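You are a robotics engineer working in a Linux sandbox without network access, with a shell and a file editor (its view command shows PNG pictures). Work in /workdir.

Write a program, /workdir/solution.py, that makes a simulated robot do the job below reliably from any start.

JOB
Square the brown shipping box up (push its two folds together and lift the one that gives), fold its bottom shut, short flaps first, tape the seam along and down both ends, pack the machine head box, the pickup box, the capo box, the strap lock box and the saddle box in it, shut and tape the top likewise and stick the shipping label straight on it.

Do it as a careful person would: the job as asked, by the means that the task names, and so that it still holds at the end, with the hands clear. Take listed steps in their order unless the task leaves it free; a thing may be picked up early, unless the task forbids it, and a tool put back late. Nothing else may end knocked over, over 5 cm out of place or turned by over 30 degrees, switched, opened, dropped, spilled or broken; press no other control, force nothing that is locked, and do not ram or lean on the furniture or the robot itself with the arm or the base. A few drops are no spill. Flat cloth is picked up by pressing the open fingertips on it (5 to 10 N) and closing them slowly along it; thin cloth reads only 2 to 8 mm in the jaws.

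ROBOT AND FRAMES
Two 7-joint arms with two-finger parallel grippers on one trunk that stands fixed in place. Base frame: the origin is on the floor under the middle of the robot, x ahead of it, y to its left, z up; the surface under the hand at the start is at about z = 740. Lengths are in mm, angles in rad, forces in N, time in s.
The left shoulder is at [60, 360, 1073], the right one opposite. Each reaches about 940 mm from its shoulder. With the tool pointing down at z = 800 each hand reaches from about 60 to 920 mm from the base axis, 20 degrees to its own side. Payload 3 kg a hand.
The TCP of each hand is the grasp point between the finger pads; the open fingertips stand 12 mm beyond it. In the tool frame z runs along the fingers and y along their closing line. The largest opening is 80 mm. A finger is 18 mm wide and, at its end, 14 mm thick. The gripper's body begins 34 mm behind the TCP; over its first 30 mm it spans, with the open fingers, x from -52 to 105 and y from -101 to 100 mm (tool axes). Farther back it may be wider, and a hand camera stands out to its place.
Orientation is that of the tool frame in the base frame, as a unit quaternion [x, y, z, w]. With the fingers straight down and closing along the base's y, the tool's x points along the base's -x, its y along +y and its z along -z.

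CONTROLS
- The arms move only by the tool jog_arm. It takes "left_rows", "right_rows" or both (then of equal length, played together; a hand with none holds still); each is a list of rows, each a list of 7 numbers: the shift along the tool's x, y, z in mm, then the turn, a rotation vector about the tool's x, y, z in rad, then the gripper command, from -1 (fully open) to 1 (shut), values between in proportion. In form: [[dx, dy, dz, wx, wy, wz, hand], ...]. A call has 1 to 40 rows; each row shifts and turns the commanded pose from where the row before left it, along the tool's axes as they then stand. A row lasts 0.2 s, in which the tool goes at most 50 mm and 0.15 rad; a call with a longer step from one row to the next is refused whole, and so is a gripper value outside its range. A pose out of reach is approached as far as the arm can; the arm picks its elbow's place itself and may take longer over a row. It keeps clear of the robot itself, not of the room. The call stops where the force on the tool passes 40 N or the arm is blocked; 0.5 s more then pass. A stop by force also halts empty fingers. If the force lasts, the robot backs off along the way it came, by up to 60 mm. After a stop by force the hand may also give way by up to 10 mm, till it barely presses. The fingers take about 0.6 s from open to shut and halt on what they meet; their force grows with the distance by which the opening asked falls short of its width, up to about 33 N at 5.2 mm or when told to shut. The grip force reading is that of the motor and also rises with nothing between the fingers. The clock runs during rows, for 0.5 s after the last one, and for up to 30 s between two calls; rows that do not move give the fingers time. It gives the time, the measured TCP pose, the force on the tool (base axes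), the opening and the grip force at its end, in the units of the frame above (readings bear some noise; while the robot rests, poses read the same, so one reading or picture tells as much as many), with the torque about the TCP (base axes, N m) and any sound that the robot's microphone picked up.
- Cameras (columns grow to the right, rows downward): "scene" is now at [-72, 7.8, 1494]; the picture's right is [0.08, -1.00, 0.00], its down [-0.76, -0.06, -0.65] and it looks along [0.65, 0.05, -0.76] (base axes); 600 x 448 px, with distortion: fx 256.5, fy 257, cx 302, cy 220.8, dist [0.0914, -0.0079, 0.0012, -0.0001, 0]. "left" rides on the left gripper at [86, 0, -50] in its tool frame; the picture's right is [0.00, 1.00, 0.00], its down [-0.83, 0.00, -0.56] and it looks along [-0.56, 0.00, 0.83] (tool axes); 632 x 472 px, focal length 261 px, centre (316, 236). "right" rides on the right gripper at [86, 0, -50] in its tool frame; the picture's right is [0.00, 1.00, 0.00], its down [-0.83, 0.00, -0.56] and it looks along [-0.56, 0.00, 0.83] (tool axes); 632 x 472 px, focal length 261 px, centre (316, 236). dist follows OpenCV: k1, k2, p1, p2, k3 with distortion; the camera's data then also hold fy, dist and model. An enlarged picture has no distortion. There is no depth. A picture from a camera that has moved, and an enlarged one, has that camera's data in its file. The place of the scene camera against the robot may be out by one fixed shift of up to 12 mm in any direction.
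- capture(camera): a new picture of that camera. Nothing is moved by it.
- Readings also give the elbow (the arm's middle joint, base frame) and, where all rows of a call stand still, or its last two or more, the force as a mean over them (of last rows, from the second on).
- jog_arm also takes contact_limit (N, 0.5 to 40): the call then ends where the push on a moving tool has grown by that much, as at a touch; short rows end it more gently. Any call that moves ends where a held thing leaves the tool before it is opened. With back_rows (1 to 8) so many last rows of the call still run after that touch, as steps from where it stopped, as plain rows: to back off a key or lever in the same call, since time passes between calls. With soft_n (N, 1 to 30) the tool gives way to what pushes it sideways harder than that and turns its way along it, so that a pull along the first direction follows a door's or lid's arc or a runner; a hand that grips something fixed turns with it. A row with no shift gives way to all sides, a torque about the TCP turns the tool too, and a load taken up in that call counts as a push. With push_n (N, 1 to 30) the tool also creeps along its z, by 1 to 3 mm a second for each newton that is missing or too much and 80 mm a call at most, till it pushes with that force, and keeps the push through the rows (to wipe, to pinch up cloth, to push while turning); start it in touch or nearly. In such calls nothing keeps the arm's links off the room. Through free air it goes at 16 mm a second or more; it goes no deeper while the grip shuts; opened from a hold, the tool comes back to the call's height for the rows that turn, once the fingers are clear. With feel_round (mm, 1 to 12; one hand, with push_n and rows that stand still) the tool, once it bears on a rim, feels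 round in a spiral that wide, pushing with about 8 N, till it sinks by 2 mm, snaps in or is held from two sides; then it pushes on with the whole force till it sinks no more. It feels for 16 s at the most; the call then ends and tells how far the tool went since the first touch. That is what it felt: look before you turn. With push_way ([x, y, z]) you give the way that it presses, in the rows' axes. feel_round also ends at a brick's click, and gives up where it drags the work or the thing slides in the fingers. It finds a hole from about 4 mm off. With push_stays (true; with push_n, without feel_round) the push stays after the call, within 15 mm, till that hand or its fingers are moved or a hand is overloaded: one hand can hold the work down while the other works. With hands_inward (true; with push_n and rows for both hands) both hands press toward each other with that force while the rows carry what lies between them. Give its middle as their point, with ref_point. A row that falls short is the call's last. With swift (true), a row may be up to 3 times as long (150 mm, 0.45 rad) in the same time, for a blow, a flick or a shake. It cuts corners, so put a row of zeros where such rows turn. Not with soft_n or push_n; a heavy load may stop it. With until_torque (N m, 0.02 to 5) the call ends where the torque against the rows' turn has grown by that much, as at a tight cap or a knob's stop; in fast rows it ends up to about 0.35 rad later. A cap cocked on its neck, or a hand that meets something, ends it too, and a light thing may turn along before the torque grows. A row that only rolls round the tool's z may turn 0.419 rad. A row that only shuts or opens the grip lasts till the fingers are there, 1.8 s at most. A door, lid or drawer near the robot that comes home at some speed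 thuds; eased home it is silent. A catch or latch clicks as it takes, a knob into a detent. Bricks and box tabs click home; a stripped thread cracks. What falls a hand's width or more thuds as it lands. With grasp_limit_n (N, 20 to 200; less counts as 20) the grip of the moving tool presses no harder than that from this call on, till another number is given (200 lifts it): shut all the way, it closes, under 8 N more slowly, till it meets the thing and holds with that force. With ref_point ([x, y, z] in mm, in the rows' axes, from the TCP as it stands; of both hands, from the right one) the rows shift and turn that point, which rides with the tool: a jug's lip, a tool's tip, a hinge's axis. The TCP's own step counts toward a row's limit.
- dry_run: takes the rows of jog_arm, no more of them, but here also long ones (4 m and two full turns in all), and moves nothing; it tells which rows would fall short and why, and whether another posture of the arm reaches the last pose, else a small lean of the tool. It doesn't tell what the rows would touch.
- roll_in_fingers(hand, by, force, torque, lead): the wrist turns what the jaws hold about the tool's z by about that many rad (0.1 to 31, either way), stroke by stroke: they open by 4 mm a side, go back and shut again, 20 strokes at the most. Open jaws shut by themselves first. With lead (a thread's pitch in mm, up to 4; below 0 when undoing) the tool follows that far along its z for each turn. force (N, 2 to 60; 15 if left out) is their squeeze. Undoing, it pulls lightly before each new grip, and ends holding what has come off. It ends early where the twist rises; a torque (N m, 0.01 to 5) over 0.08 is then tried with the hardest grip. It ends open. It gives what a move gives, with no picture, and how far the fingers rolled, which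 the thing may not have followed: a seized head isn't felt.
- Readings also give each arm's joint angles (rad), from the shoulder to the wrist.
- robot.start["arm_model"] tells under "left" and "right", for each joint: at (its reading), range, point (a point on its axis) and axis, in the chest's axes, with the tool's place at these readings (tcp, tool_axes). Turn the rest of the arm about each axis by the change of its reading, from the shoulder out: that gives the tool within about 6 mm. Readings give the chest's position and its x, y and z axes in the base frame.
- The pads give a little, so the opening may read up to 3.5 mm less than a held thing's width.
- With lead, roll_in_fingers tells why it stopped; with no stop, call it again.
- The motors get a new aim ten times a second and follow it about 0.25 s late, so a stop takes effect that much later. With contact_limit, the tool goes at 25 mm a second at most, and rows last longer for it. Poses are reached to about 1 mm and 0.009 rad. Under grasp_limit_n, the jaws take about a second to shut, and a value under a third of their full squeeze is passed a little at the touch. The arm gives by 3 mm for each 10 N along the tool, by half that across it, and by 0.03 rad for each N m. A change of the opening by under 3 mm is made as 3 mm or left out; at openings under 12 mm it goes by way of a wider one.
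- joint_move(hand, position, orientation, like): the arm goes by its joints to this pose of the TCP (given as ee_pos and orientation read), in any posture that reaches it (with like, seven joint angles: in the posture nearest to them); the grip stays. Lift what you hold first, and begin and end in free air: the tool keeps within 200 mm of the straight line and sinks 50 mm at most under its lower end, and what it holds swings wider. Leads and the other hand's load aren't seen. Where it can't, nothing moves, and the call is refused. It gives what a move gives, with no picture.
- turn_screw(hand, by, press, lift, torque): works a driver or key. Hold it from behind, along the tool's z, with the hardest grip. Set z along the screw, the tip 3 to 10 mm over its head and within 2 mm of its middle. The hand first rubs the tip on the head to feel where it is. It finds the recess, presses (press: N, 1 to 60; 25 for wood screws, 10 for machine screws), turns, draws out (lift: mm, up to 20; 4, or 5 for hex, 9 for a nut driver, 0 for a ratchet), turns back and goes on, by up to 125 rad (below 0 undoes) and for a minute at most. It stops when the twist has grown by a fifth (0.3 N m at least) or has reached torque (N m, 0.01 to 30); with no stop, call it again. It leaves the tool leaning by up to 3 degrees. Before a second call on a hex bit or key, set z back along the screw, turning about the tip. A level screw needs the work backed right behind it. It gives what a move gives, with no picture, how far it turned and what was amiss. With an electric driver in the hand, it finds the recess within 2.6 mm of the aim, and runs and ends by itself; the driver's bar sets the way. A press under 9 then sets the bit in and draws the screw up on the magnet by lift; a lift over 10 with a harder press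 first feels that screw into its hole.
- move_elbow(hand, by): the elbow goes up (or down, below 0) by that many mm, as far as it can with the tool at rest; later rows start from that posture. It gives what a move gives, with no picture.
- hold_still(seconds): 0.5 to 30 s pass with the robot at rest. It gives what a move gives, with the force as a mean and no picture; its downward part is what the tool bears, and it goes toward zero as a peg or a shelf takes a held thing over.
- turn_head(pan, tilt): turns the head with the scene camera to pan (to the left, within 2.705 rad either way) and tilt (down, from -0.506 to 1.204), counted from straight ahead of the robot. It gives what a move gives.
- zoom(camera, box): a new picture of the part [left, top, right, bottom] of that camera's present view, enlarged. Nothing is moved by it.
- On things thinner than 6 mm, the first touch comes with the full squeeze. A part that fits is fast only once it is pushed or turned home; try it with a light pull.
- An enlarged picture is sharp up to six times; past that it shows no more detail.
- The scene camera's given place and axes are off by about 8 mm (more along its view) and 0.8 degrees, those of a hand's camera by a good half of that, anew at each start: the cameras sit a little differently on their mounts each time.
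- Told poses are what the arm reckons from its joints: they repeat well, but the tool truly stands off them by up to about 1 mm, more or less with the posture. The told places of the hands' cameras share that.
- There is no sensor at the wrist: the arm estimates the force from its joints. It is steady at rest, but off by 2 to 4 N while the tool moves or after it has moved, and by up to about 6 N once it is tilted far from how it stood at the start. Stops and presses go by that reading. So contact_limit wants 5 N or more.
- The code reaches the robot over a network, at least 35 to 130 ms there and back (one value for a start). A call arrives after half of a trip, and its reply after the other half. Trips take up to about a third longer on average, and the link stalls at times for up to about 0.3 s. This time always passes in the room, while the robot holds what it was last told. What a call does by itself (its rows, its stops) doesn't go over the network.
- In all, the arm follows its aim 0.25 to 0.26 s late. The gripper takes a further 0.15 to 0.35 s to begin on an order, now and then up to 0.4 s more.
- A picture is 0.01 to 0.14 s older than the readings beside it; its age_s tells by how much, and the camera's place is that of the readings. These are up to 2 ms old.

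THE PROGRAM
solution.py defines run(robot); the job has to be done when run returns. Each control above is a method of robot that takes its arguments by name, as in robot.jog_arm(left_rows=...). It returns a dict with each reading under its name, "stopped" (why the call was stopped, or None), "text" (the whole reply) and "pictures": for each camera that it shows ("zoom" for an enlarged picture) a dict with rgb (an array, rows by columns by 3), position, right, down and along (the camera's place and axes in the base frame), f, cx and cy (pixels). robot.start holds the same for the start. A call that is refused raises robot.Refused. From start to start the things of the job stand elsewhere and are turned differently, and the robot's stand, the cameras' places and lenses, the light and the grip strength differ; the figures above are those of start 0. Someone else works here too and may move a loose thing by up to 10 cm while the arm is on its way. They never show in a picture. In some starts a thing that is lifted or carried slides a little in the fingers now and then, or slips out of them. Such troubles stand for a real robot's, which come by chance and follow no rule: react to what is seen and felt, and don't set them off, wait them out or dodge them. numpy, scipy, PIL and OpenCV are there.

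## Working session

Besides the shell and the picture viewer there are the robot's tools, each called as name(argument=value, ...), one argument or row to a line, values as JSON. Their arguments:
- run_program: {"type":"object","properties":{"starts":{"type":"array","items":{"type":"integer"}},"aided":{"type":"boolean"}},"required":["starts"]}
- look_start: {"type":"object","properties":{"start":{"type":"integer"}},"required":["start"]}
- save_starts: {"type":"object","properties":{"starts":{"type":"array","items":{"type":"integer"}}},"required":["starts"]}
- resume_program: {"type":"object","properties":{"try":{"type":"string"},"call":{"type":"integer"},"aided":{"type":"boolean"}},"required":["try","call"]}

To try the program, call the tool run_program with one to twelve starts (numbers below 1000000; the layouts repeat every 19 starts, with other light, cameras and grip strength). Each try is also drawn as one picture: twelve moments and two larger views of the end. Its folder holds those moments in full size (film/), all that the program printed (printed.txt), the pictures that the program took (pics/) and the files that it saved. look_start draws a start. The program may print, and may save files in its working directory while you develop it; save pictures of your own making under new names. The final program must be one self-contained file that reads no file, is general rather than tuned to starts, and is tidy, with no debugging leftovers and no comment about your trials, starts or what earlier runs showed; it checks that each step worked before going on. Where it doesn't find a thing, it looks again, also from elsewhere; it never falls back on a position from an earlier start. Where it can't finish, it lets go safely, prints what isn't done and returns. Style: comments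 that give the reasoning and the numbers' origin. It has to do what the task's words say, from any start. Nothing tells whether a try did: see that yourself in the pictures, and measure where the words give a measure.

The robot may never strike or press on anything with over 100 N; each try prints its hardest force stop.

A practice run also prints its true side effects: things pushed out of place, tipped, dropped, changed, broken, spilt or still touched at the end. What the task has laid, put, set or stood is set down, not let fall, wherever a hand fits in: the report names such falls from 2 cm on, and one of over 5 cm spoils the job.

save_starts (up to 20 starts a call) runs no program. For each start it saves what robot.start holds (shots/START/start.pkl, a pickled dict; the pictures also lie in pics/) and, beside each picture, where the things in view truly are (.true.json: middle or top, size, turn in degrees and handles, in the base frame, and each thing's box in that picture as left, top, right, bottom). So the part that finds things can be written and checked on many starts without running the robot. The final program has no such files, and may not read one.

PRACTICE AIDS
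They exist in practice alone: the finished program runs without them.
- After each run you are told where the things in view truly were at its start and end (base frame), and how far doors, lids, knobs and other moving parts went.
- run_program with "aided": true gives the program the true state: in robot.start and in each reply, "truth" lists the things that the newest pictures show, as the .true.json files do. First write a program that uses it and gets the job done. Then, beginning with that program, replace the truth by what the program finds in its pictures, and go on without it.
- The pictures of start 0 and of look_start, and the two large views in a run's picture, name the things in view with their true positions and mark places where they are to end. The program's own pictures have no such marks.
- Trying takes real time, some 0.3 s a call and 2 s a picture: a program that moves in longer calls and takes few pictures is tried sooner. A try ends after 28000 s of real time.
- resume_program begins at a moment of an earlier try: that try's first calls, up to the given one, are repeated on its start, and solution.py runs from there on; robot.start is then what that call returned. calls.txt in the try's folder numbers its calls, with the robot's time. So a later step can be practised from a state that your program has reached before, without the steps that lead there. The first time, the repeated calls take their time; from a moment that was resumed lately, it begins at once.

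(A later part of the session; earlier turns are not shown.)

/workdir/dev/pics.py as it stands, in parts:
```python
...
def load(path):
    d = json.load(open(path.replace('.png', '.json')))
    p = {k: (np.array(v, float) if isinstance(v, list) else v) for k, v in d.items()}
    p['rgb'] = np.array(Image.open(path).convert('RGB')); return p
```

```bash
cd /workdir; cat src/f_moves.py src/g_job.py
```

```text
# ---------------------------------------------------------------- the hands' paths
# Each function gives a plan in the frame of the thing that is worked on. Its first phase is where
# the hands wait in free air while the thing is looked at once more.

TIP_EDGE = np.array([-FINGER_HALF_WIDTH, 0, TIP])   # the fingertips' edge on the side away from the camera
END, SIDE = HALF_LONG + BOARD, HALF_SHORT + BOARD    # the outer faces of the carton's walls


def both(pairs):
    return {"left": [pair[0] for pair in pairs], "right": [pair[1] for pair in pairs]}


def squaring(offset):
    """Pushes the flat carton's folds together and lifts the right one; offset is along the folds.

    The left fingers lean outwards so that their fold cannot climb, the right ones inwards so that
    theirs does. The pushes are overlaps: the arms give, and 15 mm in all make the 17 N that open it.
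    """
    def pair(shear, left_push, right_push, up=0.0):
        lean = np.interp(shear, [40, 90], [10, 40])
        # As the left wall rises it meets the corners of the left hand's block, and the carton shifts.
        gap = max(0, BOARD * sin(shear - 6) - 0.5,
                  *((x * sin(shear) - z * cos(shear) + BOARD) / sin(shear) for x, z in ((36.8, 61), (32.9, 98))))
        fold = (np.array([gap + 2 * HALF_LONG - right_push, offset, BOARD + up]) + 2 * HALF_SHORT * slope(shear)
                + BOARD * max(sin(lean), cos(shear - 90 - lean)) * slope(lean))
        return (tool_at((left_push, offset, 3.4 + up), frame(-slope(96), -X), TIP_EDGE),
                tool_at(fold, frame(-slope(90 + lean), slope(lean)), TIP_EDGE - 7 * Z))

    start = [(2, -2), (2, 0), (2, 2), (2, 4), (3, 4), (4, 4), (5, 4), (6, 4), (6, 6), (6, 8), (6, 9), (6, 9)]
    rise = [(a, np.interp(a, [6, 20, 45], [9, 3, 1.5])) for a in [*range(8, 20, 2), *range(20, 102, 3)]]
    back = [pair(a, 0, np.interp(a, [35, 45, 101], [-8, 0, 1])) for a in range(96, 34, -5)]
    return [both([pair(2, -6, -6, 110)]), both([pair(2, -6, -6, 45)]), both([pair(2, -6, -6)]),
            both([pair(a, push, push) for a, push in start + rise]),
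            both(back + [(shifted(back[-1][0], 120 * Z), shifted(back[-1][1], 60 * Z + 20 * X))])]


def standing_up(shear, rim, goal, pitch, yaw, side):
    """Takes the lying carton by its upper long flap and stands it on its far end, in the frame goal.

    The hand is pitched where its body, 100 to either side, would otherwise meet the bench.
    """
    high = BOARD + 2 * HALF_SHORT * sin(shear)
    start = np.array([HALF_LONG + 2 * HALF_SHORT * cos(shear), -WALL / 2, high])
    end = place(goal, [HALF_SHORT * cos(shear), HALF_SHORT * sin(shear), rim + 0.5])
    # 20 mm deep on the flap, and towards the carton's centre of mass.
    grip = (np.array([-58 * cos(shear), 20 - FLAP, BOARD / 2]), rot(Z, yaw) @ frame(Y, side * X))

    def held(crease, angle, share=0.0):
        return compose((crease, rot(Z, share * heading(goal[1][:, 0])) @ rot(X, -angle)), grip)

    turned = []
    for angle in steps(pitch, 90, 12):
        share = (angle - pitch) / (90 - pitch)
        crease = start + (end - start) * share
        crease[2] = rim * sin(angle) + high * cos(angle) + 10   # the lowest edge just clears the bench
        turned.append(held(crease, angle, share))
    grasp, stood = held(start - 0.6 * pitch * Z, pitch), held(end, 90, 1)
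    before = shifted(grasp, -55 * rot(Z, yaw) @ Y)
    return [{"right": poses} for poses in ([before], [grasp], turned, [stood], [shifted(stood, 70 * Z)])]


def overbending(shear, beyond, goal, sides):
    """Holds the standing carton by both short flaps, racks it past square and sets it down square.

    The creases spring back by about half of what they were bent, so only that makes them rest square.
    """
    def pair(pose, angle, up):
        along = rot(Z, angle) @ X
        return [compose(pose, (end * (HALF_LONG * X + BOARD / 2 * np.cross(along, Z))
                               + (BOTTOM_RIM - BOARD + FLAP - 22 + up) * Z, frame(-Z, end * side * along)))
                for end, side in zip((-1, 1), sides)]

    there = (goal[0], np.eye(3))
    racked = [pair(there, angle, 6) for angle in steps(shear, beyond, 20)]
    racked += [pair(between(there, goal, share), beyond + (90 - beyond) * share, 6) for share in steps(0, 1, 0.25)]
    return [both([pair(ORIGIN, shear, 90)]), both([pair(ORIGIN, shear, 0)]), both([pair(ORIGIN, shear, 6)] + racked),
            both([pair(goal, 90, 0)]), both([pair(goal, 90, 70)])]


def on_flap(crease, out, angle, along, off=BOARD):
    """A point of a flap folded in by angle: along from its crease, and off its inner face."""
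    return crease + along * (cos(angle) * Z - sin(angle) * out) + off * (cos(angle) * out + sin(angle) * Z)


def end_grip(rim, angle, side, back=0.0):
    """The right hand on the end of the near long flap, its fingers along the crease."""
    crease = np.array([HALF_LONG - 13, -HALF_SHORT, rim])
    way = on_flap(0, -Y, angle, 1, 0)
    R = frame(-cos(15) * X - sin(15) * way, side * way)
    return on_flap(crease, -Y, angle, 55, BOARD / 2) - back * R[:, 2], R


def folding_short(rim, side):
    """Folds both short flaps, then the near long one over them.

    The carton is too light to stand against a crease, so one hand always holds it: the left grips its
    flap while the right folds the other, whose body then stands before the long flaps' ends as a stop.
    """
    left_crease, right_crease = (np.array([end * HALF_LONG, 0, rim - BOARD]) for end in (-1, 1))
    # At this lean the left hand fits between the upright long flaps and leaves the near one room to fold.
    leaning = frame(-sin(24) * Y - cos(24) * Z, -Y)

    def left(x, height):
        return tool_at((x, 4, rim + height), leaning, TIP_EDGE)

    def hook(angle):   # with the inner face of one open finger
        x, _, z = on_flap(left_crease, -X, angle, 72)
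        return left(x + 40, z - rim)

    def push(angle, off=BOARD):   # at most 32 in from the crease, or the hand's body meets the long flaps
        R = frame(-slope(20), side * Z)
        point = on_flap(right_crease, X, angle, min(65, 32 / max(sin(angle), 0.1)), off)
        return tool_at(point, R, [-side * FINGER_HALF_WIDTH * np.sign(angle - 20.1), 0, TIP])

    over = -HALF_LONG - BOARD / 2
    return [{"left": [left(over, 150)], "right": [push(0, 60)]},
            {"left": [left(over, 52)], "right": [push(0, 12)]},
            {"right": [push(angle) for angle in steps(0, 92, 6)]},
            {"left": [hook(angle) for angle in steps(0, 48, 8)] + [left(-2, 20), left(0, -3)]},
            {"right": [shifted(push(92), 12 * Z), shifted(push(92), 30 * Z + 75 * X), end_grip(rim, 0, side, 55)]},
            {"right": [end_grip(rim, 0, side)]},
            {"right": [end_grip(rim, angle, side) for angle in steps(0, 58, 8)]},
            {"left": [left(0, 140)]}]


def holder(rim, x, y, height, outward=-X, lean=30):
    """The left hand's open fingers on the shut flaps; it leans outward, away from the tape gun."""
    R = frame(-sin(lean) * outward - cos(lean) * Z, outward)
    return tool_at((x, y, rim + BOARD + height), R, TIP_EDGE * [-1, 1, 1])


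def folding_long(rim, side):
    """Hooks the far long flap while the right hand holds the near one, then takes over both.

    The hook starts near the holding hand, where it twists the carton least, and slides to the
    end where the taping finishes, so that its camera hangs beyond the flaps.
    """
    def hook(angle, off=BOARD, up=0.0):
        _, y, z = on_flap(np.array([0, HALF_SHORT, rim]), Y, angle, 70, off)
        return holder(rim, np.interp(angle, [15, 43], [20, -66]), y - 40, z - rim - BOARD + up)

    return [{"left": [hook(0, 22, 50)], "right": [end_grip(rim, 58, side)]}, {"left": [hook(0, 22)]},
            {"left": [hook(angle) for angle in steps(0, 43, 8)] + [holder(rim, -66, 0, 26)]},
            {"right": [end_grip(rim, 58, side, 55)]},
            {"left": [holder(rim, -66, 0, 4)]}]


def holding_aside(rim, x, lean):
    """Once the tape has caught both flaps, the left hand holds the carton from the far side of the gun's way."""
    return [{"left": poses} for poses in ([holder(rim, x, 100, 60, Y, lean)], [holder(rim, x, 66, 4, Y, lean)])]


# The hand on the gun's handle. The pads alone cannot bear the gun's nose; at this pitch the handle's
# end comes to lie under the hand's block.
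GUN_GRIP = (np.array([-188.5, 33.0, -4.0]), rot(Y, -26) @ frame(-Z, X))
GUN_BALLS = ((0, 0, 0, 30), (-105.5, 59, 0, 62), (-46, 25, 0, 38), (-236, 33, 0, 20), (-281, 33, 0, 20))
HANDLE_WIDTH = 22.0


WALL_GIVE, TOP_GIVE = 7.0, 4.0   # how far arm and grip give when the roller presses on a wall and on the top


def taping(rim, grip, felt):
    """Runs the gun up the carton's right end, along the seam and down its left end, and cuts the tape.

    felt shifts the gun's path to where touch has found the carton. The roller goes round the edges with
    a few mm to spare, as it would jam on the boards' steps. rake is the nose's lead over the handle.
    """
    high = rim + BOARD

    def gun(point, rake, part=np.zeros(3)):
        return compose(tool_at(point + felt, rot(Y, rake) @ np.column_stack([-Z, X, -Y]), part), grip)

    def edge(end, angle, out, rake):
        return gun(np.array([end * END, 0, high]) + (ROLLER + out) * slope(angle), rake)

    def wall(end, down, out, rake):
        return gun(np.array([end * (END + ROLLER + out), 0, high - down]), rake)

    def seam(x, out, rake):
        return gun(np.array([x, 0, high + ROLLER + out]), rake)

    def cut(rake, out):
        return gun(np.array([-END - out, 0, high - 43]), rake, BLADE)

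    return [{"right": [wall(1, 62, 40, 20)]},
            {"right": [wall(1, 62, 6, 20)]},
            {"right": [wall(1, 5, -WALL_GIVE, 20), edge(1, 20, -3, 17), edge(1, 45, 2, 12), edge(1, 70, 4, 8),
                       edge(1, 90, 4, 5), seam(END - 14, 4, -4)]},
            {"right": [seam(END - 60, -TOP_GIVE, -4)]},
            {"right": [seam(0, -TOP_GIVE, -20), seam(15 - END, -TOP_GIVE, -35)]},
            {"right": [seam(4 - END, -TOP_GIVE, -40), edge(-1, 110, 0, -42), edge(-1, 135, 2, -45),
                       edge(-1, 160, 2, -48), wall(-1, 9, 3, -50)]},
            {"right": [wall(-1, 68, -WALL_GIVE, -50)]},
            {"right": [cut(rake, -3) for rake in (-42, -35)]},
            {"right": [cut(-35, 50)]}]


def fetching_gun(grip):
    return [{"right": [shifted(grip, up * Z)]} for up in (130, 40, 0, 140)]


def turning(high, by):
    """Turns the carton, which is that high, on the spot between the open fingers of both hands."""
    def pair(angle, gap, up=0.0):
        return [tool_at(rot(Z, angle) @ (end * (END + gap) * X + (high - 22 + up) * Z),
                        rot(Z, angle) @ frame(-Z, end * X), TIP_EDGE) for end in (-1, 1)]

    return [both([pair(0, 18, 90)]), both([pair(0, 18)]), both([pair(angle, 0) for angle in steps(0, by, 6)]),
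            both([pair(by, 12), pair(by, 12, 70)])]


def flipping(sense):
    """Clamps the carton's long walls between the open fingertips and turns it end over end.

    The fingertips only have friction within 8 degrees of square to the wall. They clamp as near the open
    end as the hands' cameras allow, so that the wrists are still clear of the bench when it is over.
    """
    low, high = 109.0, BOTTOM_RIM + BOARD

    def pair(angle, gap, up):
        roll, pitch = rot(Y, sense * angle), 7 * cos(angle) * abs(cos(angle))
        centre = (END * sin(angle) + max(low * cos(angle), (low - high) * cos(angle)) + up) * Z
        return [tool_at(centre + out * (SIDE + gap + FINGER_HALF_WIDTH * abs(sin(pitch))),
                        roll @ frame(-cos(pitch) * out - sin(pitch) * Z, -Z), TIP * Z) for out in (Y, -Y)]

    return [both([pair(0, 30, 70)]), both([pair(0, 8, 0)]), both([pair(0, -5, 0)]),
            both([pair(angle, -5, 10) for angle in steps(0, 180, 8)]), both([pair(180, -5, -1)]),
            both([pair(180, 12, -1), pair(180, 30, 70)])]


GRIP_DEPTH = 4.0   # of the TCP under a small box's top; a shallow grip keeps the hand high in the carton


def picking(name, hand, side):
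    grasp = ((GOODS[name][2] - GRIP_DEPTH) * Z, frame(-Z, side * X))
    return [{hand: [shifted(grasp, up * Z)]} for up in (120, 35, 0, 150)]


def stowing(name, hand, side, end, floor):
    """Lowers a small box into the carton: onto the pile in the middle, or towards one end (end = +-1).

    The hand only fits in with its body along the seam, and then has about 13 mm of play that way.
    So it leans to set a box down off the middle, and shoves it to the end with a finger's back.
    """
    _, width, height, _ = GOODS[name]

    def at(x, lean, z):
        return np.array([x, -29 * side, z]), frame(-slope(90 + lean), side * Y)

    lean, x = 17 * end, 20 * end
    down = floor + (height - GRIP_DEPTH) * cos(lean) + width / 2 * abs(sin(lean))
    above = TOP_RIM + FLAP + height + 20
    phases = [[at(x, lean, above)], [at(x, lean, down + 15)], [at(x, lean, down - 6)]]
    if end:
        over, low = floor + height + TIP + 22, floor + TIP + 12
        phases += [[at(x, lean, over), at(0, 0, over), at(-14 * end, -8 * end, over)],
                   [at(-14 * end, -8 * end, low), at(0, 0, low), at(3 * end, 0, low)], [at(0, 0, above)]]
    else:
        phases += [[at(0, 0, above)]]
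    return [{hand: poses} for poses in phases]


def fingertips(point, pitch, way=X, side=1):
    """The hand pointing along way, pitched down, with its fingers one over the other."""
    return tool_at(point, frame(cos(pitch) * way - sin(pitch) * Z, side * np.cross(Z, way)), TIP * Z)


def peeling(side):
    """Pinches the label's free end and peels it up and forward off the feeder.

    At 60 degrees the hand's body clears the bench. The jaws shut where the end comes to be
    as it bends up about the feeder's edge.
    """
    edge = (STRIP - LABEL_HALF[0]) * X
    under, pinch = fingertips(edge - 14 * X, 60, side=side), fingertips(edge + 13 * slope(120), 60, side=side)
    off = [fingertips(edge + peeled * X + (peeled + 14) * slope(180 - angle), 60, side=side)
           for peeled, angle in ((5, 55), (30, 55), (60, 60), (90, 60))]
    return [{"right": poses} for poses in ([shifted(under, 70 * Z - 40 * X)], [shifted(under, -40 * X), under],
                                           [pinch], off + [shifted(off[-1], 60 * Z)])]


def laying(way, side):
    """Sets the hanging label's far edge on the carton and lowers it strip by strip, drawing back along -way."""
    top = (TOP_RIM + BOARD + 0.4) * Z

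    def held(angles, pitch, up=0.0):
        bend = top + LABEL_HALF[0] * way + up * Z - sum(STRIP * (cos(a) * way - sin(a) * Z) for a in angles)
        return fingertips(bend - 13 * (cos(pitch) * way - sin(pitch) * Z), pitch, way, side)

    hanging = (56, 59, 60)
    laid = [held(hanging, 50), held((52, 42, 30), 55), held((45, 25, 0), 60), held((30, 0, 0), 62), held((14, 0, 0), 65)]
    away = [shifted(laid[-1], by) for by in (-8 * way - 3 * Z, -35 * way + 3 * Z, -45 * way + 70 * Z)]
    return [{"right": poses} for poses in ([held(hanging, 50, 70)], [held(hanging, 50, 8)], laid, away)]


def dabbing(way, side):
    """Presses each strip of the label down with the open fingertips."""
    def at(strip, up):
        return tool_at(strip * STRIP * way + (TOP_RIM + BOARD + up) * Z, frame(-Z, side * way), TIP * Z)

    dabs = [at(strip, up) for strip in (1.5, 0.5, -0.5, -1.5) for up in (8, -3, -3, 8)]
    return [{"right": [at(1.5, 70)]}, {"right": dabs[:1]}, {"right": dabs}, {"right": [at(-1.5, 70)]}]


# ---------------------------------------------------------------- the job

WORK_HEADING = -55.0   # of the seam; with it both arms reach the carton's ends and the gun's whole run


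class Job:
    """The steps of the job. Each looks again just before it touches, and checks what it has done."""

    def __init__(self, robot):
        self.rig = Rig(robot)
        self.sight = Sight(self.rig)
        self.things = self.rig.room.things
        self.shear = 2.0
        self.work = None   # where the carton is to stand

    def where(self, name):
        return self.things[name][0]

    def expect(self, name, pose=None, solids=None):
        """Notes what a step should have made of a thing; the next look starts from that."""
        self.things[name] = (pose or self.where(name), solids or self.things[name][1])

    def carry(self, hand, grip=None, balls=()):
        """Tells the planner what a hand holds: balls in the frame in which the tool's pose is grip."""
        self.rig.planner.arms[hand].load = [(*local(grip, ball[:3]), ball[3]) for ball in balls]

    def approach(self, name, plan, keys, jaws, **terms):
        """Brings the hands before a thing for the best of the plans plan(*key), and looks at it from there.

        If the thing has been moved meanwhile, this starts over. Returns the key and the phases.
        """
        for _ in range(4):
            before = self.where(name)
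            key = self.rig.ready({key: within(before, plan(*key)) for key in keys}, jaws, [name], **terms)
            self.sight.look(name)
            shift, turn = apart(before, self.where(name))
            if shift < 15 and turn < 6:
                return key, within(self.where(name), plan(*key))
        raise Failed(f"the {name} does not stay in its place")

    def survey(self):
        self.sight.survey()
        # The flat carton's own place is the one that is sure to be free.
        self.work = spot(place(self.where(CARTON), [HALF_LONG + HALF_SHORT, 0, 0]), WORK_HEADING)

    # ---- the carton

    def open_carton(self):
        rig = self.rig
        _, (over, near, down, push, away) = self.approach(
            CARTON, squaring, [(0,), (-25,), (25,)], {"left": 40, "right": 10})
        rig.move(chain([over, near]))
        rig.move(down, contact_limit=12)
        rig.move(push)
        rig.move(away)
        self.shear = self.sight.look(CARTON, lying_carton, 30.0)
        if self.shear < 15:
            raise Failed(f"the carton's walls only opened by {self.shear:.0f} degrees")

    def stand_carton(self, rim, goal):
        rig = self.rig
        keys = [(pitch, yaw, side) for pitch in ((20, 30) if rim == BOTTOM_RIM else (0, 8))
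                for yaw, side in ((0, 1), (0, -1), (20, 1), (-20, -1))]
        _, (before, grasp, turned, stood, away) = self.approach(
            CARTON, lambda *key: standing_up(self.shear, rim, compose(inverse(self.where(CARTON)), goal), *key),
            keys, {"right": 60})
        rig.move(chain([before, grasp]), step=25)
        if not rig.take({"right": BOARD}):
            raise Failed("the flap is not in the fingers")
        rig.move(turned, step=20, turn=0.08)
        rig.move(stood, step=5)
        rig.grip({"right": 30})
        rig.move(away)
        self.expect(CARTON, goal)
        self.shear = self.sight.look(CARTON, lambda shear: standing_carton(rim, shear), self.shear)

    def stand_bottom_up(self):
        self.stand_carton(BOTTOM_RIM, (self.work[0], self.where(CARTON)[1]))

    def set_square(self):
        rig = self.rig
        _, (over, down, racked, stood, away) = self.approach(
            CARTON, lambda *sides: overbending(self.shear, 134, compose(inverse(self.where(CARTON)), self.work), sides),
            [(1, 1), (1, -1), (-1, 1), (-1, -1)], {"left": 50, "right": 50})
        rig.move(chain([over, down]), step=25)
        if not rig.take({"left": BOARD, "right": BOARD}):
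            raise Failed("the short flaps are not in the fingers")
        rig.move(racked, step=20, turn=0.1)
        rig.move(stood)
        rig.grip({"left": 40, "right": 40})
        rig.move(away)
        self.expect(CARTON, self.work)
        self.shear = self.sight.look(CARTON, lambda shear: standing_carton(BOTTOM_RIM, shear), 90.0)

    def fold_flaps(self, rim):
        """Shuts the upper end, short flaps first; the left hand stays on it."""
        rig = self.rig

        def plan(side):
            return folding_short(rim, side) + [{"right": [end_grip(rim, 58, side, 55)]}]

        (side,), (over, down, push, hook, across, inward, roll, lift, _) = self.approach(
            CARTON, plan, [(-1,), (1,)], {"left": 50, "right": 0})
        rig.move(chain([over, down]), step=25)
        if not rig.take({"left": BOARD}):
            raise Failed("the short flap is not in the fingers")
        rig.move(push, step=8)
        rig.grip({"left": 80})
        rig.move(hook, step=10)
        rig.move(across, step=25, jaws={"right": 40})
        rig.move(inward, step=15)
        if not rig.take({"right": BOARD}):
            raise Failed("the long flap is not in the fingers")
        rig.move(roll, step=10, turn=0.06)
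        rig.move(lift, step=25)
        self.expect(CARTON, solids=standing_carton(rim, upper=(85, 0)))
        phases = within(self.where(CARTON), folding_long(rim, side))
        rig.ready({0: phases}, {}, [CARTON], stay=["right"])
        _, down, hook, leave, flat = phases
        rig.move(down, step=20)
        rig.move(hook, step=8)
        rig.grip({"right": 12})
        rig.move(leave, step=15)
        rig.move(flat, step=8)
        rig.press("left", -Z, 18, 20)
        self.expect(CARTON, solids=standing_carton(rim, upper=SHUT))

    def turn_over(self):
        rig = self.rig
        (lying,), (over, near, clamp, turned, down, away) = self.approach(
            CARTON, tumbling, [(42,)], {"left": 50, "right": 50})
        rig.move(chain([over, near]), step=20)
        rig.move(clamp, step=4)
        rig.move(turned, step=20, turn=0.1)
        rig.move(down, step=5)
        rig.move(away, step=10)
        self.expect(CARTON, compose(self.where(CARTON), spot((-HALF_LONG, lying, 0))), lying_carton(90, SHUT))
        self.shear = 90.0
        rig.park("left")
        self.stand_carton(TOP_RIM, self.work)

    # ---- the tape

    def take_gun(self):
        rig = self.rig
        _, (over, near, down, lift) = self.approach(TAPE_GUN, lambda: fetching_gun(GUN_GRIP), [()], {"right": 50})
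        rig.move(chain([over, near]))
        rig.move(down, contact_limit=12)
        if not rig.take({"right": HANDLE_WIDTH}):
            raise Failed("the tape gun is not in the fingers")
        self.gun_place = self.things.pop(TAPE_GUN)[0]
        self.carry("right", GUN_GRIP, GUN_BALLS)
        rig.move(lift, step=20)

    def put_gun_back(self, grip):
        rig = self.rig
        over, near, down, lift = phases = within(self.gun_place, fetching_gun(grip))
        rig.ready({0: phases}, {})
        rig.move(near, step=25)
        rig.move(down, step=8)
        rig.grip({"right": 50})
        self.carry("right")
        self.things[TAPE_GUN] = (self.gun_place, GUN)
        rig.move(lift)

    def tape_seam(self, rim):
        rig = self.rig
        self.take_gun()
        felt = np.zeros(3)
        self.approach(CARTON, lambda: taping(rim, GUN_GRIP, felt), [()], {}, shared=4)
        carton, grip = self.where(CARTON), self.sight.held(TAPE_GUN, "right", GUN, GUN_GRIP)

        def go(phase, step):
            rig.move(within(carton, taping(rim, grip, felt))[phase], step=step, turn=0.08)

        def feel(way, force, expected):
            felt[:] += (rig.press("right", carton[1] @ way, force, expected + 10) - expected) * way

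        go(1, 10)
        feel(-X, 4.5, 6 + WALL_GIVE)
        go(2, 5)
        feel(-Z, 10, 4 + TOP_GIVE)
        go(3, 6)
        rig.move({"left": [shifted(rig.aim["left"], 45 * Z)]}, step=25)
        plans = {}
        for key in ((0, 40), (-40, 40), (40, 40), (0, 30), (0, 55)):
            over, down = within(carton, holding_aside(rim, *key))
            plans[key] = [{**over, "right": [rig.aim["right"]]}, down, *within(carton, taping(rim, grip, felt))[4:]]
        over, down, *_ = plans[rig.ready(plans, {}, [CARTON], stay=["right"])]
        rig.move(down, step=25)
        rig.press("left", -Z, 16, 20)
        go(4, 10)
        go(5, 4)
        feel(X, 3.5, 3 + WALL_GIVE)
        go(6, 4)
        go(7, 4)
        go(8, 8)
        rig.move({"left": over["left"]})
        rig.park("left")
        self.put_gun_back(grip)

    # ---- the goods

    def pack(self, name, end, floor):
        rig, width = self.rig, GOODS[name][1]
        for hand in HANDS:
            rig.park(hand) if hand == "right" else None
        (hand, _), (over, near, down, lift) = self.approach(
            name, lambda *key: picking(name, *key), [(hand, side) for hand in HANDS for side in (1, -1)],
            {hand: min(80, width + 22) for hand in HANDS})
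        rig.move(chain([over, near]))
        rig.move(down, contact_limit=8)
        if not rig.take({hand: width}, 20):
            raise Failed(f"the {name} is not in the fingers")
        pose = self.things.pop(name)[0]
        length, _, height, _ = GOODS[name]
        self.carry(hand, compose(inverse(pose), rig.aim[hand]),
                   [(x, 0, height / 2, 32) for x in (25 - length / 2, 0, length / 2 - 25)])
        rig.move(lift, step=25)
        _, (over, near, down, *rest) = self.approach(
            CARTON, lambda side: stowing(name, hand, side, end, floor), [(1,), (-1,)], {})
        rig.move(chain([over, near]), step=15)
        rig.move(down, step=4, contact_limit=5, may_stop=True)
        rig.grip({hand: width + 12})
        self.carry(hand)
        if end:
            rig.move(rest[0], step=15)
            rig.grip({hand: 0})
            rig.move(rest[1], step=10)
            rig.grip({hand: 80})
            rig.grip({hand: 60})
        rig.move(rest[-1], step=25)

    # ---- the label

    def stick_label(self):
        rig = self.rig
        rig.park("left")
        _, (over, under, pinch, peel) = self.approach(SHIPPING_LABEL, peeling, [(1,), (-1,)], {"right": 40})
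        rig.move(chain([over, under]), step=20)
        rig.move(pinch, step=4, jaws={"right": 20})
        rig.grip({"right": 0})
        rig.move(peel, step=5)
        self.expect(SHIPPING_LABEL, solids=LABEL[1:])
        self.carry("right", ORIGIN, [(0, 0, 60, 55), (0, 0, 95, 50)])
        keys = [(yaw, side) for yaw in (0, 180, 90, -90) for side in (1, -1)]
        (yaw, _), (over, near, laid, away) = self.approach(
            CARTON, lambda yaw, side: laying(rot(Z, yaw) @ X, side), keys, {})
        rig.move(chain([over, near]), step=15)
        rig.move(laid, step=4, turn=0.05)
        rig.grip({"right": 20})
        self.carry("right")
        rig.move(away, step=6)
        _, (over, near, dabs, away) = self.approach(
            CARTON, lambda side: dabbing(rot(Z, yaw) @ X, side), [(1,), (-1,)], {"right": 40})
        rig.move(chain([over, near]))
        rig.move(dabs, step=12)
        rig.move(away)

    def steps(self):
        """The job as (what is done, method, arguments)."""
        # The two large boxes go to the carton's ends, on its short flaps; the others are piled up between them.
        packing, pile = [], BOARD
        for name, end in zip(GOODS, (-1, 1, 0, 0, 0)):
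            packing.append((f"pack the {name}", self.pack, name, end, 2 * BOARD if end else pile))
            pile += 0 if end else GOODS[name][2]
        return [("find the things", self.survey),
                ("open the flat carton", self.open_carton),
                ("stand it bottom up", self.stand_bottom_up),
                ("set it square", self.set_square),
                ("fold its bottom shut", self.fold_flaps, BOTTOM_RIM),
                ("tape its bottom", self.tape_seam, BOTTOM_RIM),
                ("turn it over", self.turn_over),
                *packing,
                ("fold its top shut", self.fold_flaps, TOP_RIM),
                ("tape its top", self.tape_seam, TOP_RIM),
                ("stick the label on", self.stick_label)]
```

```bash
cd /workdir; cat dev/world.py dev/fake.py dev/study.py dev/dbg.py mk.sh
```

```text
# ---- development: rough truth of each layout
import json, glob, pickle, os, time
np.set_printoptions(precision=1, suppress=True, linewidth=170)
WALLS = {2: 620., 16: 590., 1: 560., 5: 555.}
GUNS = {1: (455, -235, -2), 16: (692, -232, -15.6)}
LEAF = {0: (870, 100, -90), 1: (773, 213, -107), 2: (870, 210, -90), 3: (890, 140, -90), 4: (870, 140, -90), 5: (890, 230, -90), 6: (900, 140, -90), 7: (870, 110, -90), 8: (790, 100, -90), 9: (770, 170, -85), 10: (870, 160, -90), 11: (780, 90, -97), 12: (782, 99, -75), 13: (930, 340, -90), 14: (885, 120, -90), 15: (860, 155, -90), 16: (1030, 200, -80), 17: (820, 190, -90), 18: (990, 130, -90)}
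def layout_things(n):
    out = {}
    for f in sorted(glob.glob('/workdir/shots/%d/pics/*.true.json' % n)):
        for t in json.load(open(f))['things']: out.setdefault(t['name'], t)
    return out
def true_pose(name, T):
    if name in GOODS and name in T: return spot([*T[name]['centre'][:2], TABLE], T[name]['yaw'])
    if name == TAPE_GUN and 'red tape gun' in T: t = T['red tape gun']; return compose(spot(t['centre'], t['yaw']), spot((141.5, -50.5, 0)))
    if name == SHIPPING_LABEL and 'shipping label' in T: t = T['shipping label']; return spot(t['centre'], t['yaw'] + 90)
def fill_room(room, n):
    T = layout_things(n); room.wall = (np.array([0, WALLS.get(n, 545.), 0]), -Y)
    if n in GUNS: T['red tape gun'] = {'centre': [*GUNS[n][:2], 769.], 'yaw': GUNS[n][2]}
    for name in GOODS: room.things[name] = (true_pose(name, T), goods_solids(name))
    room.things[TAPE_GUN] = (true_pose(TAPE_GUN, T), GUN); room.things[SHIPPING_LABEL] = (true_pose(SHIPPING_LABEL, T), LABEL)
    t = T['brown shipping box']; room.things[CARTON] = (compose(spot([*t['centre'][:2], TABLE], t['yaw']), spot((-115, 0, 0))), lying_carton(2.))
    room.things['leaflet'] = (spot([*LEAF[n][:2], TABLE], LEAF[n][2]), [Solid((0, 100, 132), (210, 100, 132))])
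def why(rig, phases, touch=(), stay=(), jaws=None, log=print, shared=None):
    P = rig.planner; now = rig.joints(); paths = chain(phases)
    for h in HANDS: P.arms[h].opening = (jaws or {}).get(h, rig.opening(h))
    ends = np.cumsum([len(next(iter(p.values()))) for p in phases]); ph = lambda leg: int(np.searchsorted(ends, leg))
    dense, legs = densify({h: [p[0]] + list(p) for h, p in paths.items()}, 30, 0.12); best = {}
    for h in paths:
        arm = P.arms[h]; Q = now[h][None] if h in stay else arm.postures(dense[h][0], now[h], P.rng)
        if not len(Q): log('     %s first pose unreachable %s' % (h, dense[h][0][0])); continue
        T, res = arm.follow(Q, dense[h]); cl = np.array([P.clearance(h, t, touch).min() for t in T])
        i = int(np.argmax(np.minimum(res, cl / ARM_GAP - 1))); t = T[i]; c, r, link = arm.balls(t); k = int(np.argmin(P.clearance(h, t, touch)))
        bonus = 15. * (link >= 7); parts = {}
        def note(n, gp, ok): gp = np.where(ok, gp + bonus, 999); parts[n] = (gp.min(), link[gp.argmin()])
        note('bench', c[k, :, 2] - TABLE - r, (link >= 2) & (link < 8)); note('wall', (c[k] - rig.room.wall[0]) @ rig.room.wall[1] - r, link >= 2)
        for n, (pose, solids) in rig.room.things.items(): note(n, np.min([s.gaps(local(pose, c[k])) for s in solids], axis=0) - r, (link >= 2) & ((link < 5) | (n not in touch)))
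        n = min(parts, key=parts.get); m = np.minimum(t - arm.low, arm.high - t); j = np.unravel_index(m.argmin(), m.shape)
        log('     %s res %.1f (j%d %.2f ph%d) clear %.0f ph%d [%s %.0f link%d] q0 %s' % (h[0], res[i], j[1] + 1, m.min(), ph(legs[j[0]]), cl[i], ph(legs[k]), n, *parts[n], np.round(t[0], 1)))
        best[h] = t
    m = P.mutual(*[best.get(h, np.tile(now[h], (len(legs), 1))) for h in HANDS], True); m[[ph(l) >= (shared or 99) for l in legs]] = 999; k = int(m.argmin())
    B = [P.arms[h].balls(best.get(h, np.tile(now[h], (len(legs), 1)))[k:k + 1]) for h in HANDS]; D = np.linalg.norm(B[0][0][0][:, None] - B[1][0][0], axis=2) - B[0][1][:, None] - B[1][1]; a, b = np.unravel_index(D.argmin(), D.shape)
    log('     mutual %.0f ph%d links %d %d at %s' % (m.min(), ph(legs[k]), B[0][2][a], B[1][2][b], B[0][0][0][a].round()))
    if os.environ.get('DRAW'): draw(rig, {h: best.get(h, np.tile(now[h], (len(legs), 1)))[k] for h in HANDS})
def draw(rig, q, out='/tmp/m.png'):
    S = 0.5; tiles = []
    for a, b, o in ((-Y, -X, (640, 1000)), (X, -Z, (150, 1600))):
        im = np.full((560, 620, 3), 255, np.uint8); px = lambda p: (int((p @ a + o[0]) * S), int((p @ b + o[1]) * S))
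        for name, (pose, solids) in rig.room.things.items():
            for s in solids:
                pts = place(compose(pose, s.pose), np.array([[i, j, k] for i in (-1, 1) for j in (-1, 1) for k in (-1, 1)]) * s.half); cv2.polylines(im, [cv2.convexHull(np.array([px(p) for p in pts]))], True, (120, 120, 120))
        for h, col in (('left', (200, 0, 0)), ('right', (0, 0, 200))):
            c, r, link = rig.planner.arms[h].balls(q[h][None])
            for p, rr in zip(c[0], r): cv2.circle(im, px(p), int(rr * S), col)
        tiles.append(im)
    cv2.imwrite(out, np.hstack(tiles))
"""offline kinematic check: python3 dev/fake.py layouts [first_step last_step] [-v]"""
import sys, glob, os
os.environ['OMP_NUM_THREADS'] = os.environ['OPENBLAS_NUM_THREADS'] = '1'
for f in sorted(glob.glob('/workdir/src/*.py')) + ['/workdir/dev/world.py']: exec(compile(open(f).read(), f, 'exec'))
class Fake:
    class Refused(Exception): pass
    def __init__(s, n):
        s.start = pickle.load(open('/workdir/shots/%d/start.pkl' % n, 'rb')); s.n = n; s.clock = 0
        s.arms = {h: Arm(s.start['arm_model'][h], np.array(s.start['chest position'])) for h in HANDS}
        s.q = {h: np.array(s.start[h + '_joint angles']) for h in HANDS}; s.w = {h: 80. for h in HANDS}; s.inhand = {h: 0 for h in HANDS}
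        s.aim = {h: s.arms[h].pose(s.q[h]) for h in HANDS}; s.start = dict(s.start, **s.reply())
    def reply(s):
        r = {'stopped': None, 'clock': s.clock, 'text': ''}
        for h in HANDS:
            p, R = s.arms[h].pose(s.q[h]); r.update({h + '_ee_pos': p, h + '_orientation': Rotation.from_matrix(R).as_quat(), h + '_contact_force': np.zeros(3), h + '_grip_width': s.w[h], h + '_joint angles': s.q[h]})
        return r
    def jog_arm(s, **kw):
        t = 0
        for h in HANDS:
            poses = []
            for row in kw.get(h + '_rows', []):
                s.aim[h] = compose(s.aim[h], (np.array(row[:3]), Rotation.from_rotvec(row[3:6]).as_matrix())); poses.append(s.aim[h]); s.w[h] = max((1 - row[6]) * 40, s.inhand[h])
                if s.w[h] > s.inhand[h]: s.inhand[h] = 0
            if poses: s.q[h] = s.arms[h].follow(s.q[h][None], poses)[0][0, -1]; t = max(t, sum(max(0.2, np.linalg.norm(r[:3]) / 25 * ('contact_limit' in kw)) for r in kw[h + '_rows']))
        s.clock += t + 0.6; return s.reply()
    def joint_move(s, hand, position, orientation, like):
        s.clock += 1 + 1.5 * np.abs(s.q[hand] - like).max(); s.aim[hand] = (np.array(position), Rotation.from_quat(orientation).as_matrix())
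        s.q[hand] = s.arms[hand].follow(np.array(like)[None], [s.aim[hand]])[0][0, -1]; return s.reply()
    def hold_still(s, seconds): s.clock += seconds; return s.reply()
def _take(g, widths, squeeze=200):
    g.robot.inhand.update(widths); g.grip({h: 0 for h in widths}); return True
def _press(g, hand, way, force, most):
    gone = most - 10; g.move({hand: [shifted(g.aim[hand], gone * way)]}); g.robot.clock += 5; return gone
Rig.take, Rig.press = _take, _press
def _look(s, name, shape=None, value=None, **kw):
    if shape: s.things[name] = (s.things[name][0], shape(value))
    return value
Sight.survey = lambda s: fill_room(s.rig.room, s.rig.robot.n); Sight.look = _look; Sight.held = lambda s, name, hand, solids, grip: grip
LOG = []; _choose = Planner.choose; _select = Rig.select; VERB = '-v' in sys.argv
def choose(P, *a, **k): r = _choose(P, *a, **k); P.spares.append(r[0]); return r
def select(g, plans, jaws, touch=(), stay=(), shared=None):
    g.planner.spares = []; key, tracks = _select(g, plans, jaws, touch=touch, stay=stay, shared=shared); sp = max(g.planner.spares)
    if tracks is None: LOG.append('NONE')
    elif sp < 0.2 or len(g.planner.spares) > 1: LOG.append('%.1f%s' % (sp, ('#%d' % list(plans).index(key)) * (len(plans) > 1)))
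    if sp < 0 and VERB:
        for k in ([key] if tracks is not None else list(plans)[:4]): LOG.append('\n   %s' % (k,)); why(g, plans[k], touch, stay, jaws, lambda x: LOG.append('\n' + x), shared)
        LOG.append('\n')
    return key, tracks
Planner.choose, Rig.select, Planner.spares = choose, select, []
if __name__ == '__main__':
    args = [a for a in sys.argv[1:] if a[0] != '-']
    for a in sys.argv[1:]:
        if a.startswith('-x'): exec(a[2:])
    for n in (range(19) if args[0] == 'all' else eval('[%s]' % args[0])):
        t0 = time.time(); robot = Fake(n); job = Job(robot); out = []
        for i, (what, method, *a) in enumerate(job.steps()):
            if len(args) > 1 and i > int(args[1]): break
            LOG.clear()
            try: method(*a)
            except Failed as e: out.append('[%d %s FAILED %s]' % (i, ' '.join(LOG), e)); break
            if LOG: out.append('[%d %s]' % (i, ' '.join(LOG)))
        print('L%d' % n, ' '.join(out), 'clock %.0f cpu %.0f' % (robot.clock, time.time() - t0), flush=True)
import sys; sys.argv = [sys.argv[0]] + sys.argv[1:]
exec(open('/workdir/dev/fake.py').read().split("if __name__")[0])
from multiprocessing import Pool
def scene(x, y, h, rim=BOTTOM_RIM, upper=SHUT, wall=545.):
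    robot = Fake(6)
    for hand in HANDS: robot.q[hand] = PARKED[hand].copy(); robot.aim[hand] = robot.arms[hand].pose(PARKED[hand])
    robot.start = dict(robot.start, **robot.reply()); job = Job(robot); T = job.things
    job.rig.room.wall = (np.array([0, wall, 0]), -Y); job.work = spot((x, y, TABLE), h)
    T[CARTON] = (job.work, standing_carton(rim, upper=upper)); T[TAPE_GUN] = (spot((x + 155, -262, 769), 2), GUN); T[SHIPPING_LABEL] = (spot((x + 145, -380, 815)), LABEL)
    T['leaflet'] = (spot([x + 350, 140, TABLE], -90), [Solid((0, 100, 132), (210, 100, 132))]); job.shear = 90.
    return job
def table(fn, rows, cols):
    with Pool(2) as p: res = p.starmap(fn, [(*r, c) for r in rows for c in cols])
    print(' ' * 12, ' '.join('%14s' % (c,) for c in cols))
    for i, r in enumerate(rows): print('%-12s' % (r,), ' '.join('%14s' % x for x in res[i * len(cols):(i + 1) * len(cols)]))
def trial(job, *calls):
    out = []
    for method, *a in calls:
        SP.clear()
        try: getattr(job, method)(*a); out.append('%4.1f' % min(SP))
        except Failed as e: out.append('  X%d' % len(SP)); break
    return ' '.join(out)
SP = []; _sel2 = Rig.select
def sel2(g, *a, **k): r = _sel2(g, *a, **k); SP.append(max(g.planner.spares)); return r
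Rig.select = sel2

# ---- development helpers
import json, time
np.set_printoptions(precision=1, suppress=True, linewidth=170)
def tr(r, name):
    for t in r.get('truth', []):
        if t['name'] == name: return t
def boxstate(r):
    out = []
    for t in r.get('truth', []):
        n = t['name']
        if n == 'brown shipping box': out.append('BOX %s y%s t%s' % (t['centre'], t['yaw'], t['tilt']))
        elif n.startswith('brown shipping box ') and 'now' in t and 'back wall' not in n and abs(t['now']) > 2.5: out.append(''.join(w[0] for w in n.split()[3:]) + ':%g' % t['now'])
    return ' '.join(sorted(out))
def show(g, tag='', hands=HANDS, box=True):
    r = g.reply
    print('%5.0f %-10s' % (r['clock'], tag), ' | '.join('%s %s F%s w%.1f' % (h[0], np.round(g.pose(h)[0]).astype(int), g.force(h), r[h + '_grip_width']) for h in hands), boxstate(r) if box else '')
class Spy:
    """prints what the replies say beyond the readings"""
    def __init__(s, robot): s.robot = robot; s.start = robot.start; s.Refused = robot.Refused; s.n = 0; s.lastj = robot.start
    def __getattr__(s, name):
        f = getattr(s.robot, name)
        def call(**kw):
            try: r = f(**kw)
            except s.Refused as e:
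                print('   REFUSED', name, str(e)[:300], *([np.round(s.lastj[kw['hand'] + '_joint angles'], 2).tolist(), np.round(kw['like'], 2).tolist(), np.round(kw['position'])] if name == 'joint_move' else [])); raise
            s.n += 1; s.last = r
            if 'left_joint angles' in r: s.lastj = r
            if 'clock' in r:
                extra = [l for l in r['text'].split('\n') if not (l.split(':')[0] in r and l.startswith(('left', 'right', 'clock', 'chest', 'head', 'stops so far')))]
                if extra: print('   NOTE #%d' % s.n, name, extra)
                if name == 'joint_move':
                    d = np.abs(np.array(r[kw['hand'] + '_joint angles']) - kw['like']).max()
                    if d > 0.08: print('   posture off by %.2f' % d)
            return r
        return call
def cap(g, cam):
    r = g.robot.capture(camera=cam); g.reply = dict(g.reply, truth=r.get('truth', []))
    return r['pictures'][cam]
def project0(pic, P):
    d = np.atleast_2d(np.asarray(P, float)) - pic['position']
    z = d @ pic['along']; x = d @ pic['right'] / z; y = d @ pic['down'] / z
    k = 1 + (x*x + y*y) * pic['dist'][0] if pic.get('dist') is not None else 1
    return np.column_stack([pic['cx'] + pic['f'] * x * k, pic['cy'] + pic.get('fy', pic['f']) * y * k])
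def zoom_at(g, cam, pic, P, half):
    u, v = project0(pic, P)[0]; H, W = pic['rgb'].shape[:2]
    u = np.clip(u, half, W - half); v = np.clip(v, half * .75, H - half * .75)
    return g.robot.zoom(camera=cam, box=[int(b) for b in (u - half, v - half * .75, u + half, v + half * .75)])['pictures']['zoom']
def eye_pose(eye, target, up):
    a = unit(np.asarray(target, float) - eye)
    R = frame(a, up) @ frame([-0.56, 0, 0.83], X).T
    return tool_at(eye, R, [86., 0, -50])
def room_from_truth(g, things):
    for t in things:
        if 'size' in t and 'centre' in t and 'shipping box' not in t['name'].replace('shipping box leaflet', ''):
            g.room.things[t['name']] = ((np.array(t['centre'], float), rot(Z, t['yaw'])), np.array(t['size']) / 2.)
import pickle, os
def resumed(robot, start=6, wall=545.):
    s0 = pickle.load(open('/workdir/shots/%d/start.pkl' % start, 'rb'))
    sp = Spy(robot); sp.start = dict(robot.start)
    for k in ('arm_model', 'chest position'): sp.start.setdefault(k, s0[k])
    g = Rig(sp); g.room.wall = (np.array([0, wall, 0]), -Y)
    for h in HANDS:
        if robot.start[h + '_finger_force'] > 8: g.jaws[h] = 0
    room_from_truth(g, json.load(open('/workdir/shots/%d/pics/000_scene.true.json' % start))['things'])
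    return g
def look(g, hand, eye, target, ups=(X, -X, Y, -Y), half=None):
    best = None
    for up in ups:
        a = unit(np.asarray(target, float) - eye)
        if abs(a @ up) > 0.95: continue
        pose = eye_pose(np.asarray(eye, float), target, up)
        spare, tracks = g.planner.choose({hand: [pose]}, g.joints(), None)
        if tracks is not None:
            w = spare - 0.2 * np.abs(tracks[hand][0] - g.joints()[hand]).sum()
            if best is None or w > best[0]: best = (w, pose, tracks)
    if best is None: print('no view', eye); return
    g.enter({hand: [best[1]]}, best[2]); pic = cap(g, hand)
    if half: return zoom_at(g, hand, pic, target, half)
    return pic
def why(g, paths, touch=(), stay=()):
    P = g.planner; now = g.joints()
    dense, legs = densify({h: [p[0]] + list(p) for h, p in paths.items()}, 30, 0.12)
    best = {}
    for h in paths:
        arm = P.arms[h]; Q = now[h][None] if h in stay else arm.postures(dense[h][0], now[h], P.rng)
        if not len(Q): print('   why', h, 'first pose unreachable'); continue
        T, res = arm.follow(Q, dense[h])
        cl = np.array([P.clearance(h, t, touch).min() for t in T])
        for i in np.argsort(-np.minimum(res, cl / ARM_GAP - 1))[:2]:
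            t = T[i]; c, r, link = arm.balls(t, touch is None); k = int(np.argmin(P.clearance(h, t, touch)))
            parts = {'top': (c[k, :, 2] - g.room.top - r)[link >= 2].min(), 'wall': ((c[k] - g.room.wall[0]) @ g.room.wall[1] - r)[link >= 2].min()}
            for n, (pose, half) in g.room.things.items():
                out = np.abs(local(pose, c[k])) - half; gp = np.linalg.norm(np.maximum(out, 0), axis=-1) + np.minimum(out.max(-1), 0) - r
                gp = gp[(link >= 2) & ((link < 7) | (n not in (touch or ())))]; parts[n] = gp.min()
            n = min(parts, key=parts.get); m = np.minimum(t - arm.low, arm.high - t); j = np.unravel_index(m.argmin(), m.shape)
            print('   why', h, 'reserve %.1f (joint %d margin %.2f at wp %d) clearance %.0f at wp %d, nearest %s %.0f' % (res[i], j[1] + 1, m.min(), legs[j[0]] - 1, cl[i], legs[k] - 1, n, parts[n]), np.round(t[0], 1))
            best.setdefault(h, t)
    n = len(legs); pair = [best.get(h, np.tile(now[h], (n, 1))) for h in HANDS]
    m = P.mutual(*pair, False); print('   why mutual %.0f at wp %d' % (m.min(), legs[int(m.argmin())] - 1))
_ready = Rig.ready
def ready_why(g, paths, touch=(), stay=()):
    try: _ready(g, paths, touch, stay)
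    except Failed as e:
        if 'no posture' in str(e): why(g, paths, touch, stay)
        raise
Rig.ready = ready_why
#!/bin/bash
cd /workdir; cat src/*.py dev/dbg.py "$@" > solution.py; python3 -m py_compile solution.py; date
```

View /workdir/start0/pics/000_scene.png

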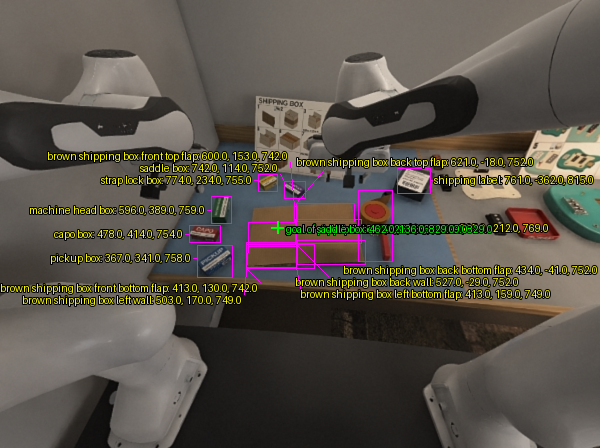

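```bash
cd /workdir; python3 dev/layouts.py 2>&1 | head -60; ls shots/6/pics; python3 -c "
import json
d=json.load(open('shots/6/pics/000_scene.true.json'))
for t in d['things']: print(t)
print({k:v for k,v in d.items() if k!='things'})
"
```

```text
000_left.json
000_left.png
000_left.true.json
000_right.json
000_right.png
000_right.true.json
000_scene.json
000_scene.png
000_scene.true.json
{'name': 'brown shipping box', 'centre': [535.0, 171.0, 742.0], 'size': [230.0, 101.0, 4.0], 'yaw': -90.0, 'tilt': 0, 'foot_top_z': [740.0, 743.0]}
{'name': 'machine head box', 'centre': [726.0, 376.0, 759.0], 'size': [110.0, 50.0, 38.0], 'yaw': -90.0, 'tilt': 0, 'foot_top_z': [740.0, 778.0], 'box': [233, 193, 258, 206]}
{'name': 'brown shipping box inside', 'top': [490.0, 171.0, 829.0], 'size': [218.0, 160.0], 'yaw': -90.0}
{'name': 'pickup box', 'centre': [411.0, 440.0, 758.0], 'size': [96.0, 48.0, 36.0], 'yaw': -83.0, 'tilt': 0, 'foot_top_z': [740.0, 776.0], 'box': [194, 241, 224, 257]}
{'name': 'capo box', 'centre': [594.0, 447.0, 754.0], 'size': [90.0, 40.0, 28.0], 'yaw': -87.0, 'tilt': 0, 'foot_top_z': [740.0, 768.0], 'box': [212, 212, 235, 223]}
{'name': 'strap lock box', 'centre': [798.0, 248.0, 755.0], 'size': [70.0, 42.0, 30.0], 'yaw': -62.0, 'tilt': 0, 'foot_top_z': [740.0, 770.0], 'box': [266, 186, 282, 198]}
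{'name': 'saddle box', 'centre': [821.0, 36.0, 752.0], 'size': [80.0, 44.0, 25.0], 'yaw': -68.0, 'tilt': 0, 'foot_top_z': [740.0, 765.0], 'box': [306, 186, 322, 197]}
{'name': 'shipping label', 'centre': [680.0, -380.0, 815.0], 'size': [92.0, 114.0, 0.0], 'yaw': -90.0, 'tilt': 0, 'foot_top_z': [814.0, 816.0], 'box': [393, 197, 421, 215]}
{'name': 'brown shipping box back wall', 'centre': [535.0, -1.0, 752.0], 'moves': 'turns', 'axis': [-1.0, 0.0, 0.0], 'pivot': [535.0, -116.0, 750.0], 'now': 178.0, 'shut_open': [90.0, 0.0], 'box': [291, 224, 346, 245]}
{'name': 'red tape gun', 'centre': [548.0, -216.0, 769.0], 'size': [307.0, 125.0, 58.0], 'yaw': 2.0, 'tilt': 0, 'foot_top_z': [740.0, 798.0], 'handles': [[456.0, -237.0, 769.0]], 'box': [352, 204, 383, 265]}
{'name': 'brown shipping box back bottom flap', 'centre': [441.0, -1.0, 752.0], 'handles': [[405.0, -38.0, 752.0]], 'moves': 'turns', 'axis': [0.0, -1.0, 0.0], 'pivot': [484.0, -1.0, 752.0], 'now': 0.0, 'shut_open': [90.0, 0.0], 'box': [289, 241, 346, 263]}
{'name': 'brown shipping box back top flap', 'centre': [629.0, -1.0, 752.0], 'handles': [[665.0, -1.0, 752.0]], 'moves': 'turns', 'axis': [0.0, 1.0, 0.0], 'pivot': [586.0, -1.0, 752.0], 'now': 0.0, 'shut_open': [90.0, 0.0], 'box': [294, 210, 344, 227]}
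{'name': 'brown shipping box left bottom flap', 'centre': [445.0, 200.0, 749.0], 'handles': [[409.0, 172.0, 750.0]], 'moves': 'turns', 'axis': [0.0, -1.0, 0.03], 'pivot': [488.0, 200.0, 749.0], 'now': 0.0, 'shut_open': [90.0, 0.0], 'box': [247, 238, 291, 258]}
{'name': 'brown shipping box front bottom flap', 'centre': [441.0, 171.0, 742.0], 'handles': [[405.0, 208.0, 742.0]], 'moves': 'turns', 'axis': [0.0, 1.0, 0.0], 'pivot': [484.0, 171.0, 742.0], 'now': 0.0, 'shut_open': [90.0, 0.0], 'box': [247, 243, 302, 261]}
{'name': 'brown shipping box left wall', 'centre': [535.0, 200.0, 749.0], 'moves': 'turns', 'axis': [-1.0, 0.0, 0.0], 'pivot': [535.0, 114.0, 750.0], 'now': 2.0, 'shut_open': [90.0, 0.0], 'box': [252, 222, 294, 241]}
{'name': 'brown shipping box front top flap', 'centre': [629.0, 171.0, 742.0], 'handles': [[665.0, 171.0, 742.0]], 'moves': 'turns', 'axis': [0.0, -1.0, 0.0], 'pivot': [586.0, 171.0, 742.0], 'now': 0.0, 'shut_open': [90.0, 0.0]}
{'time_s': 0.0}
```

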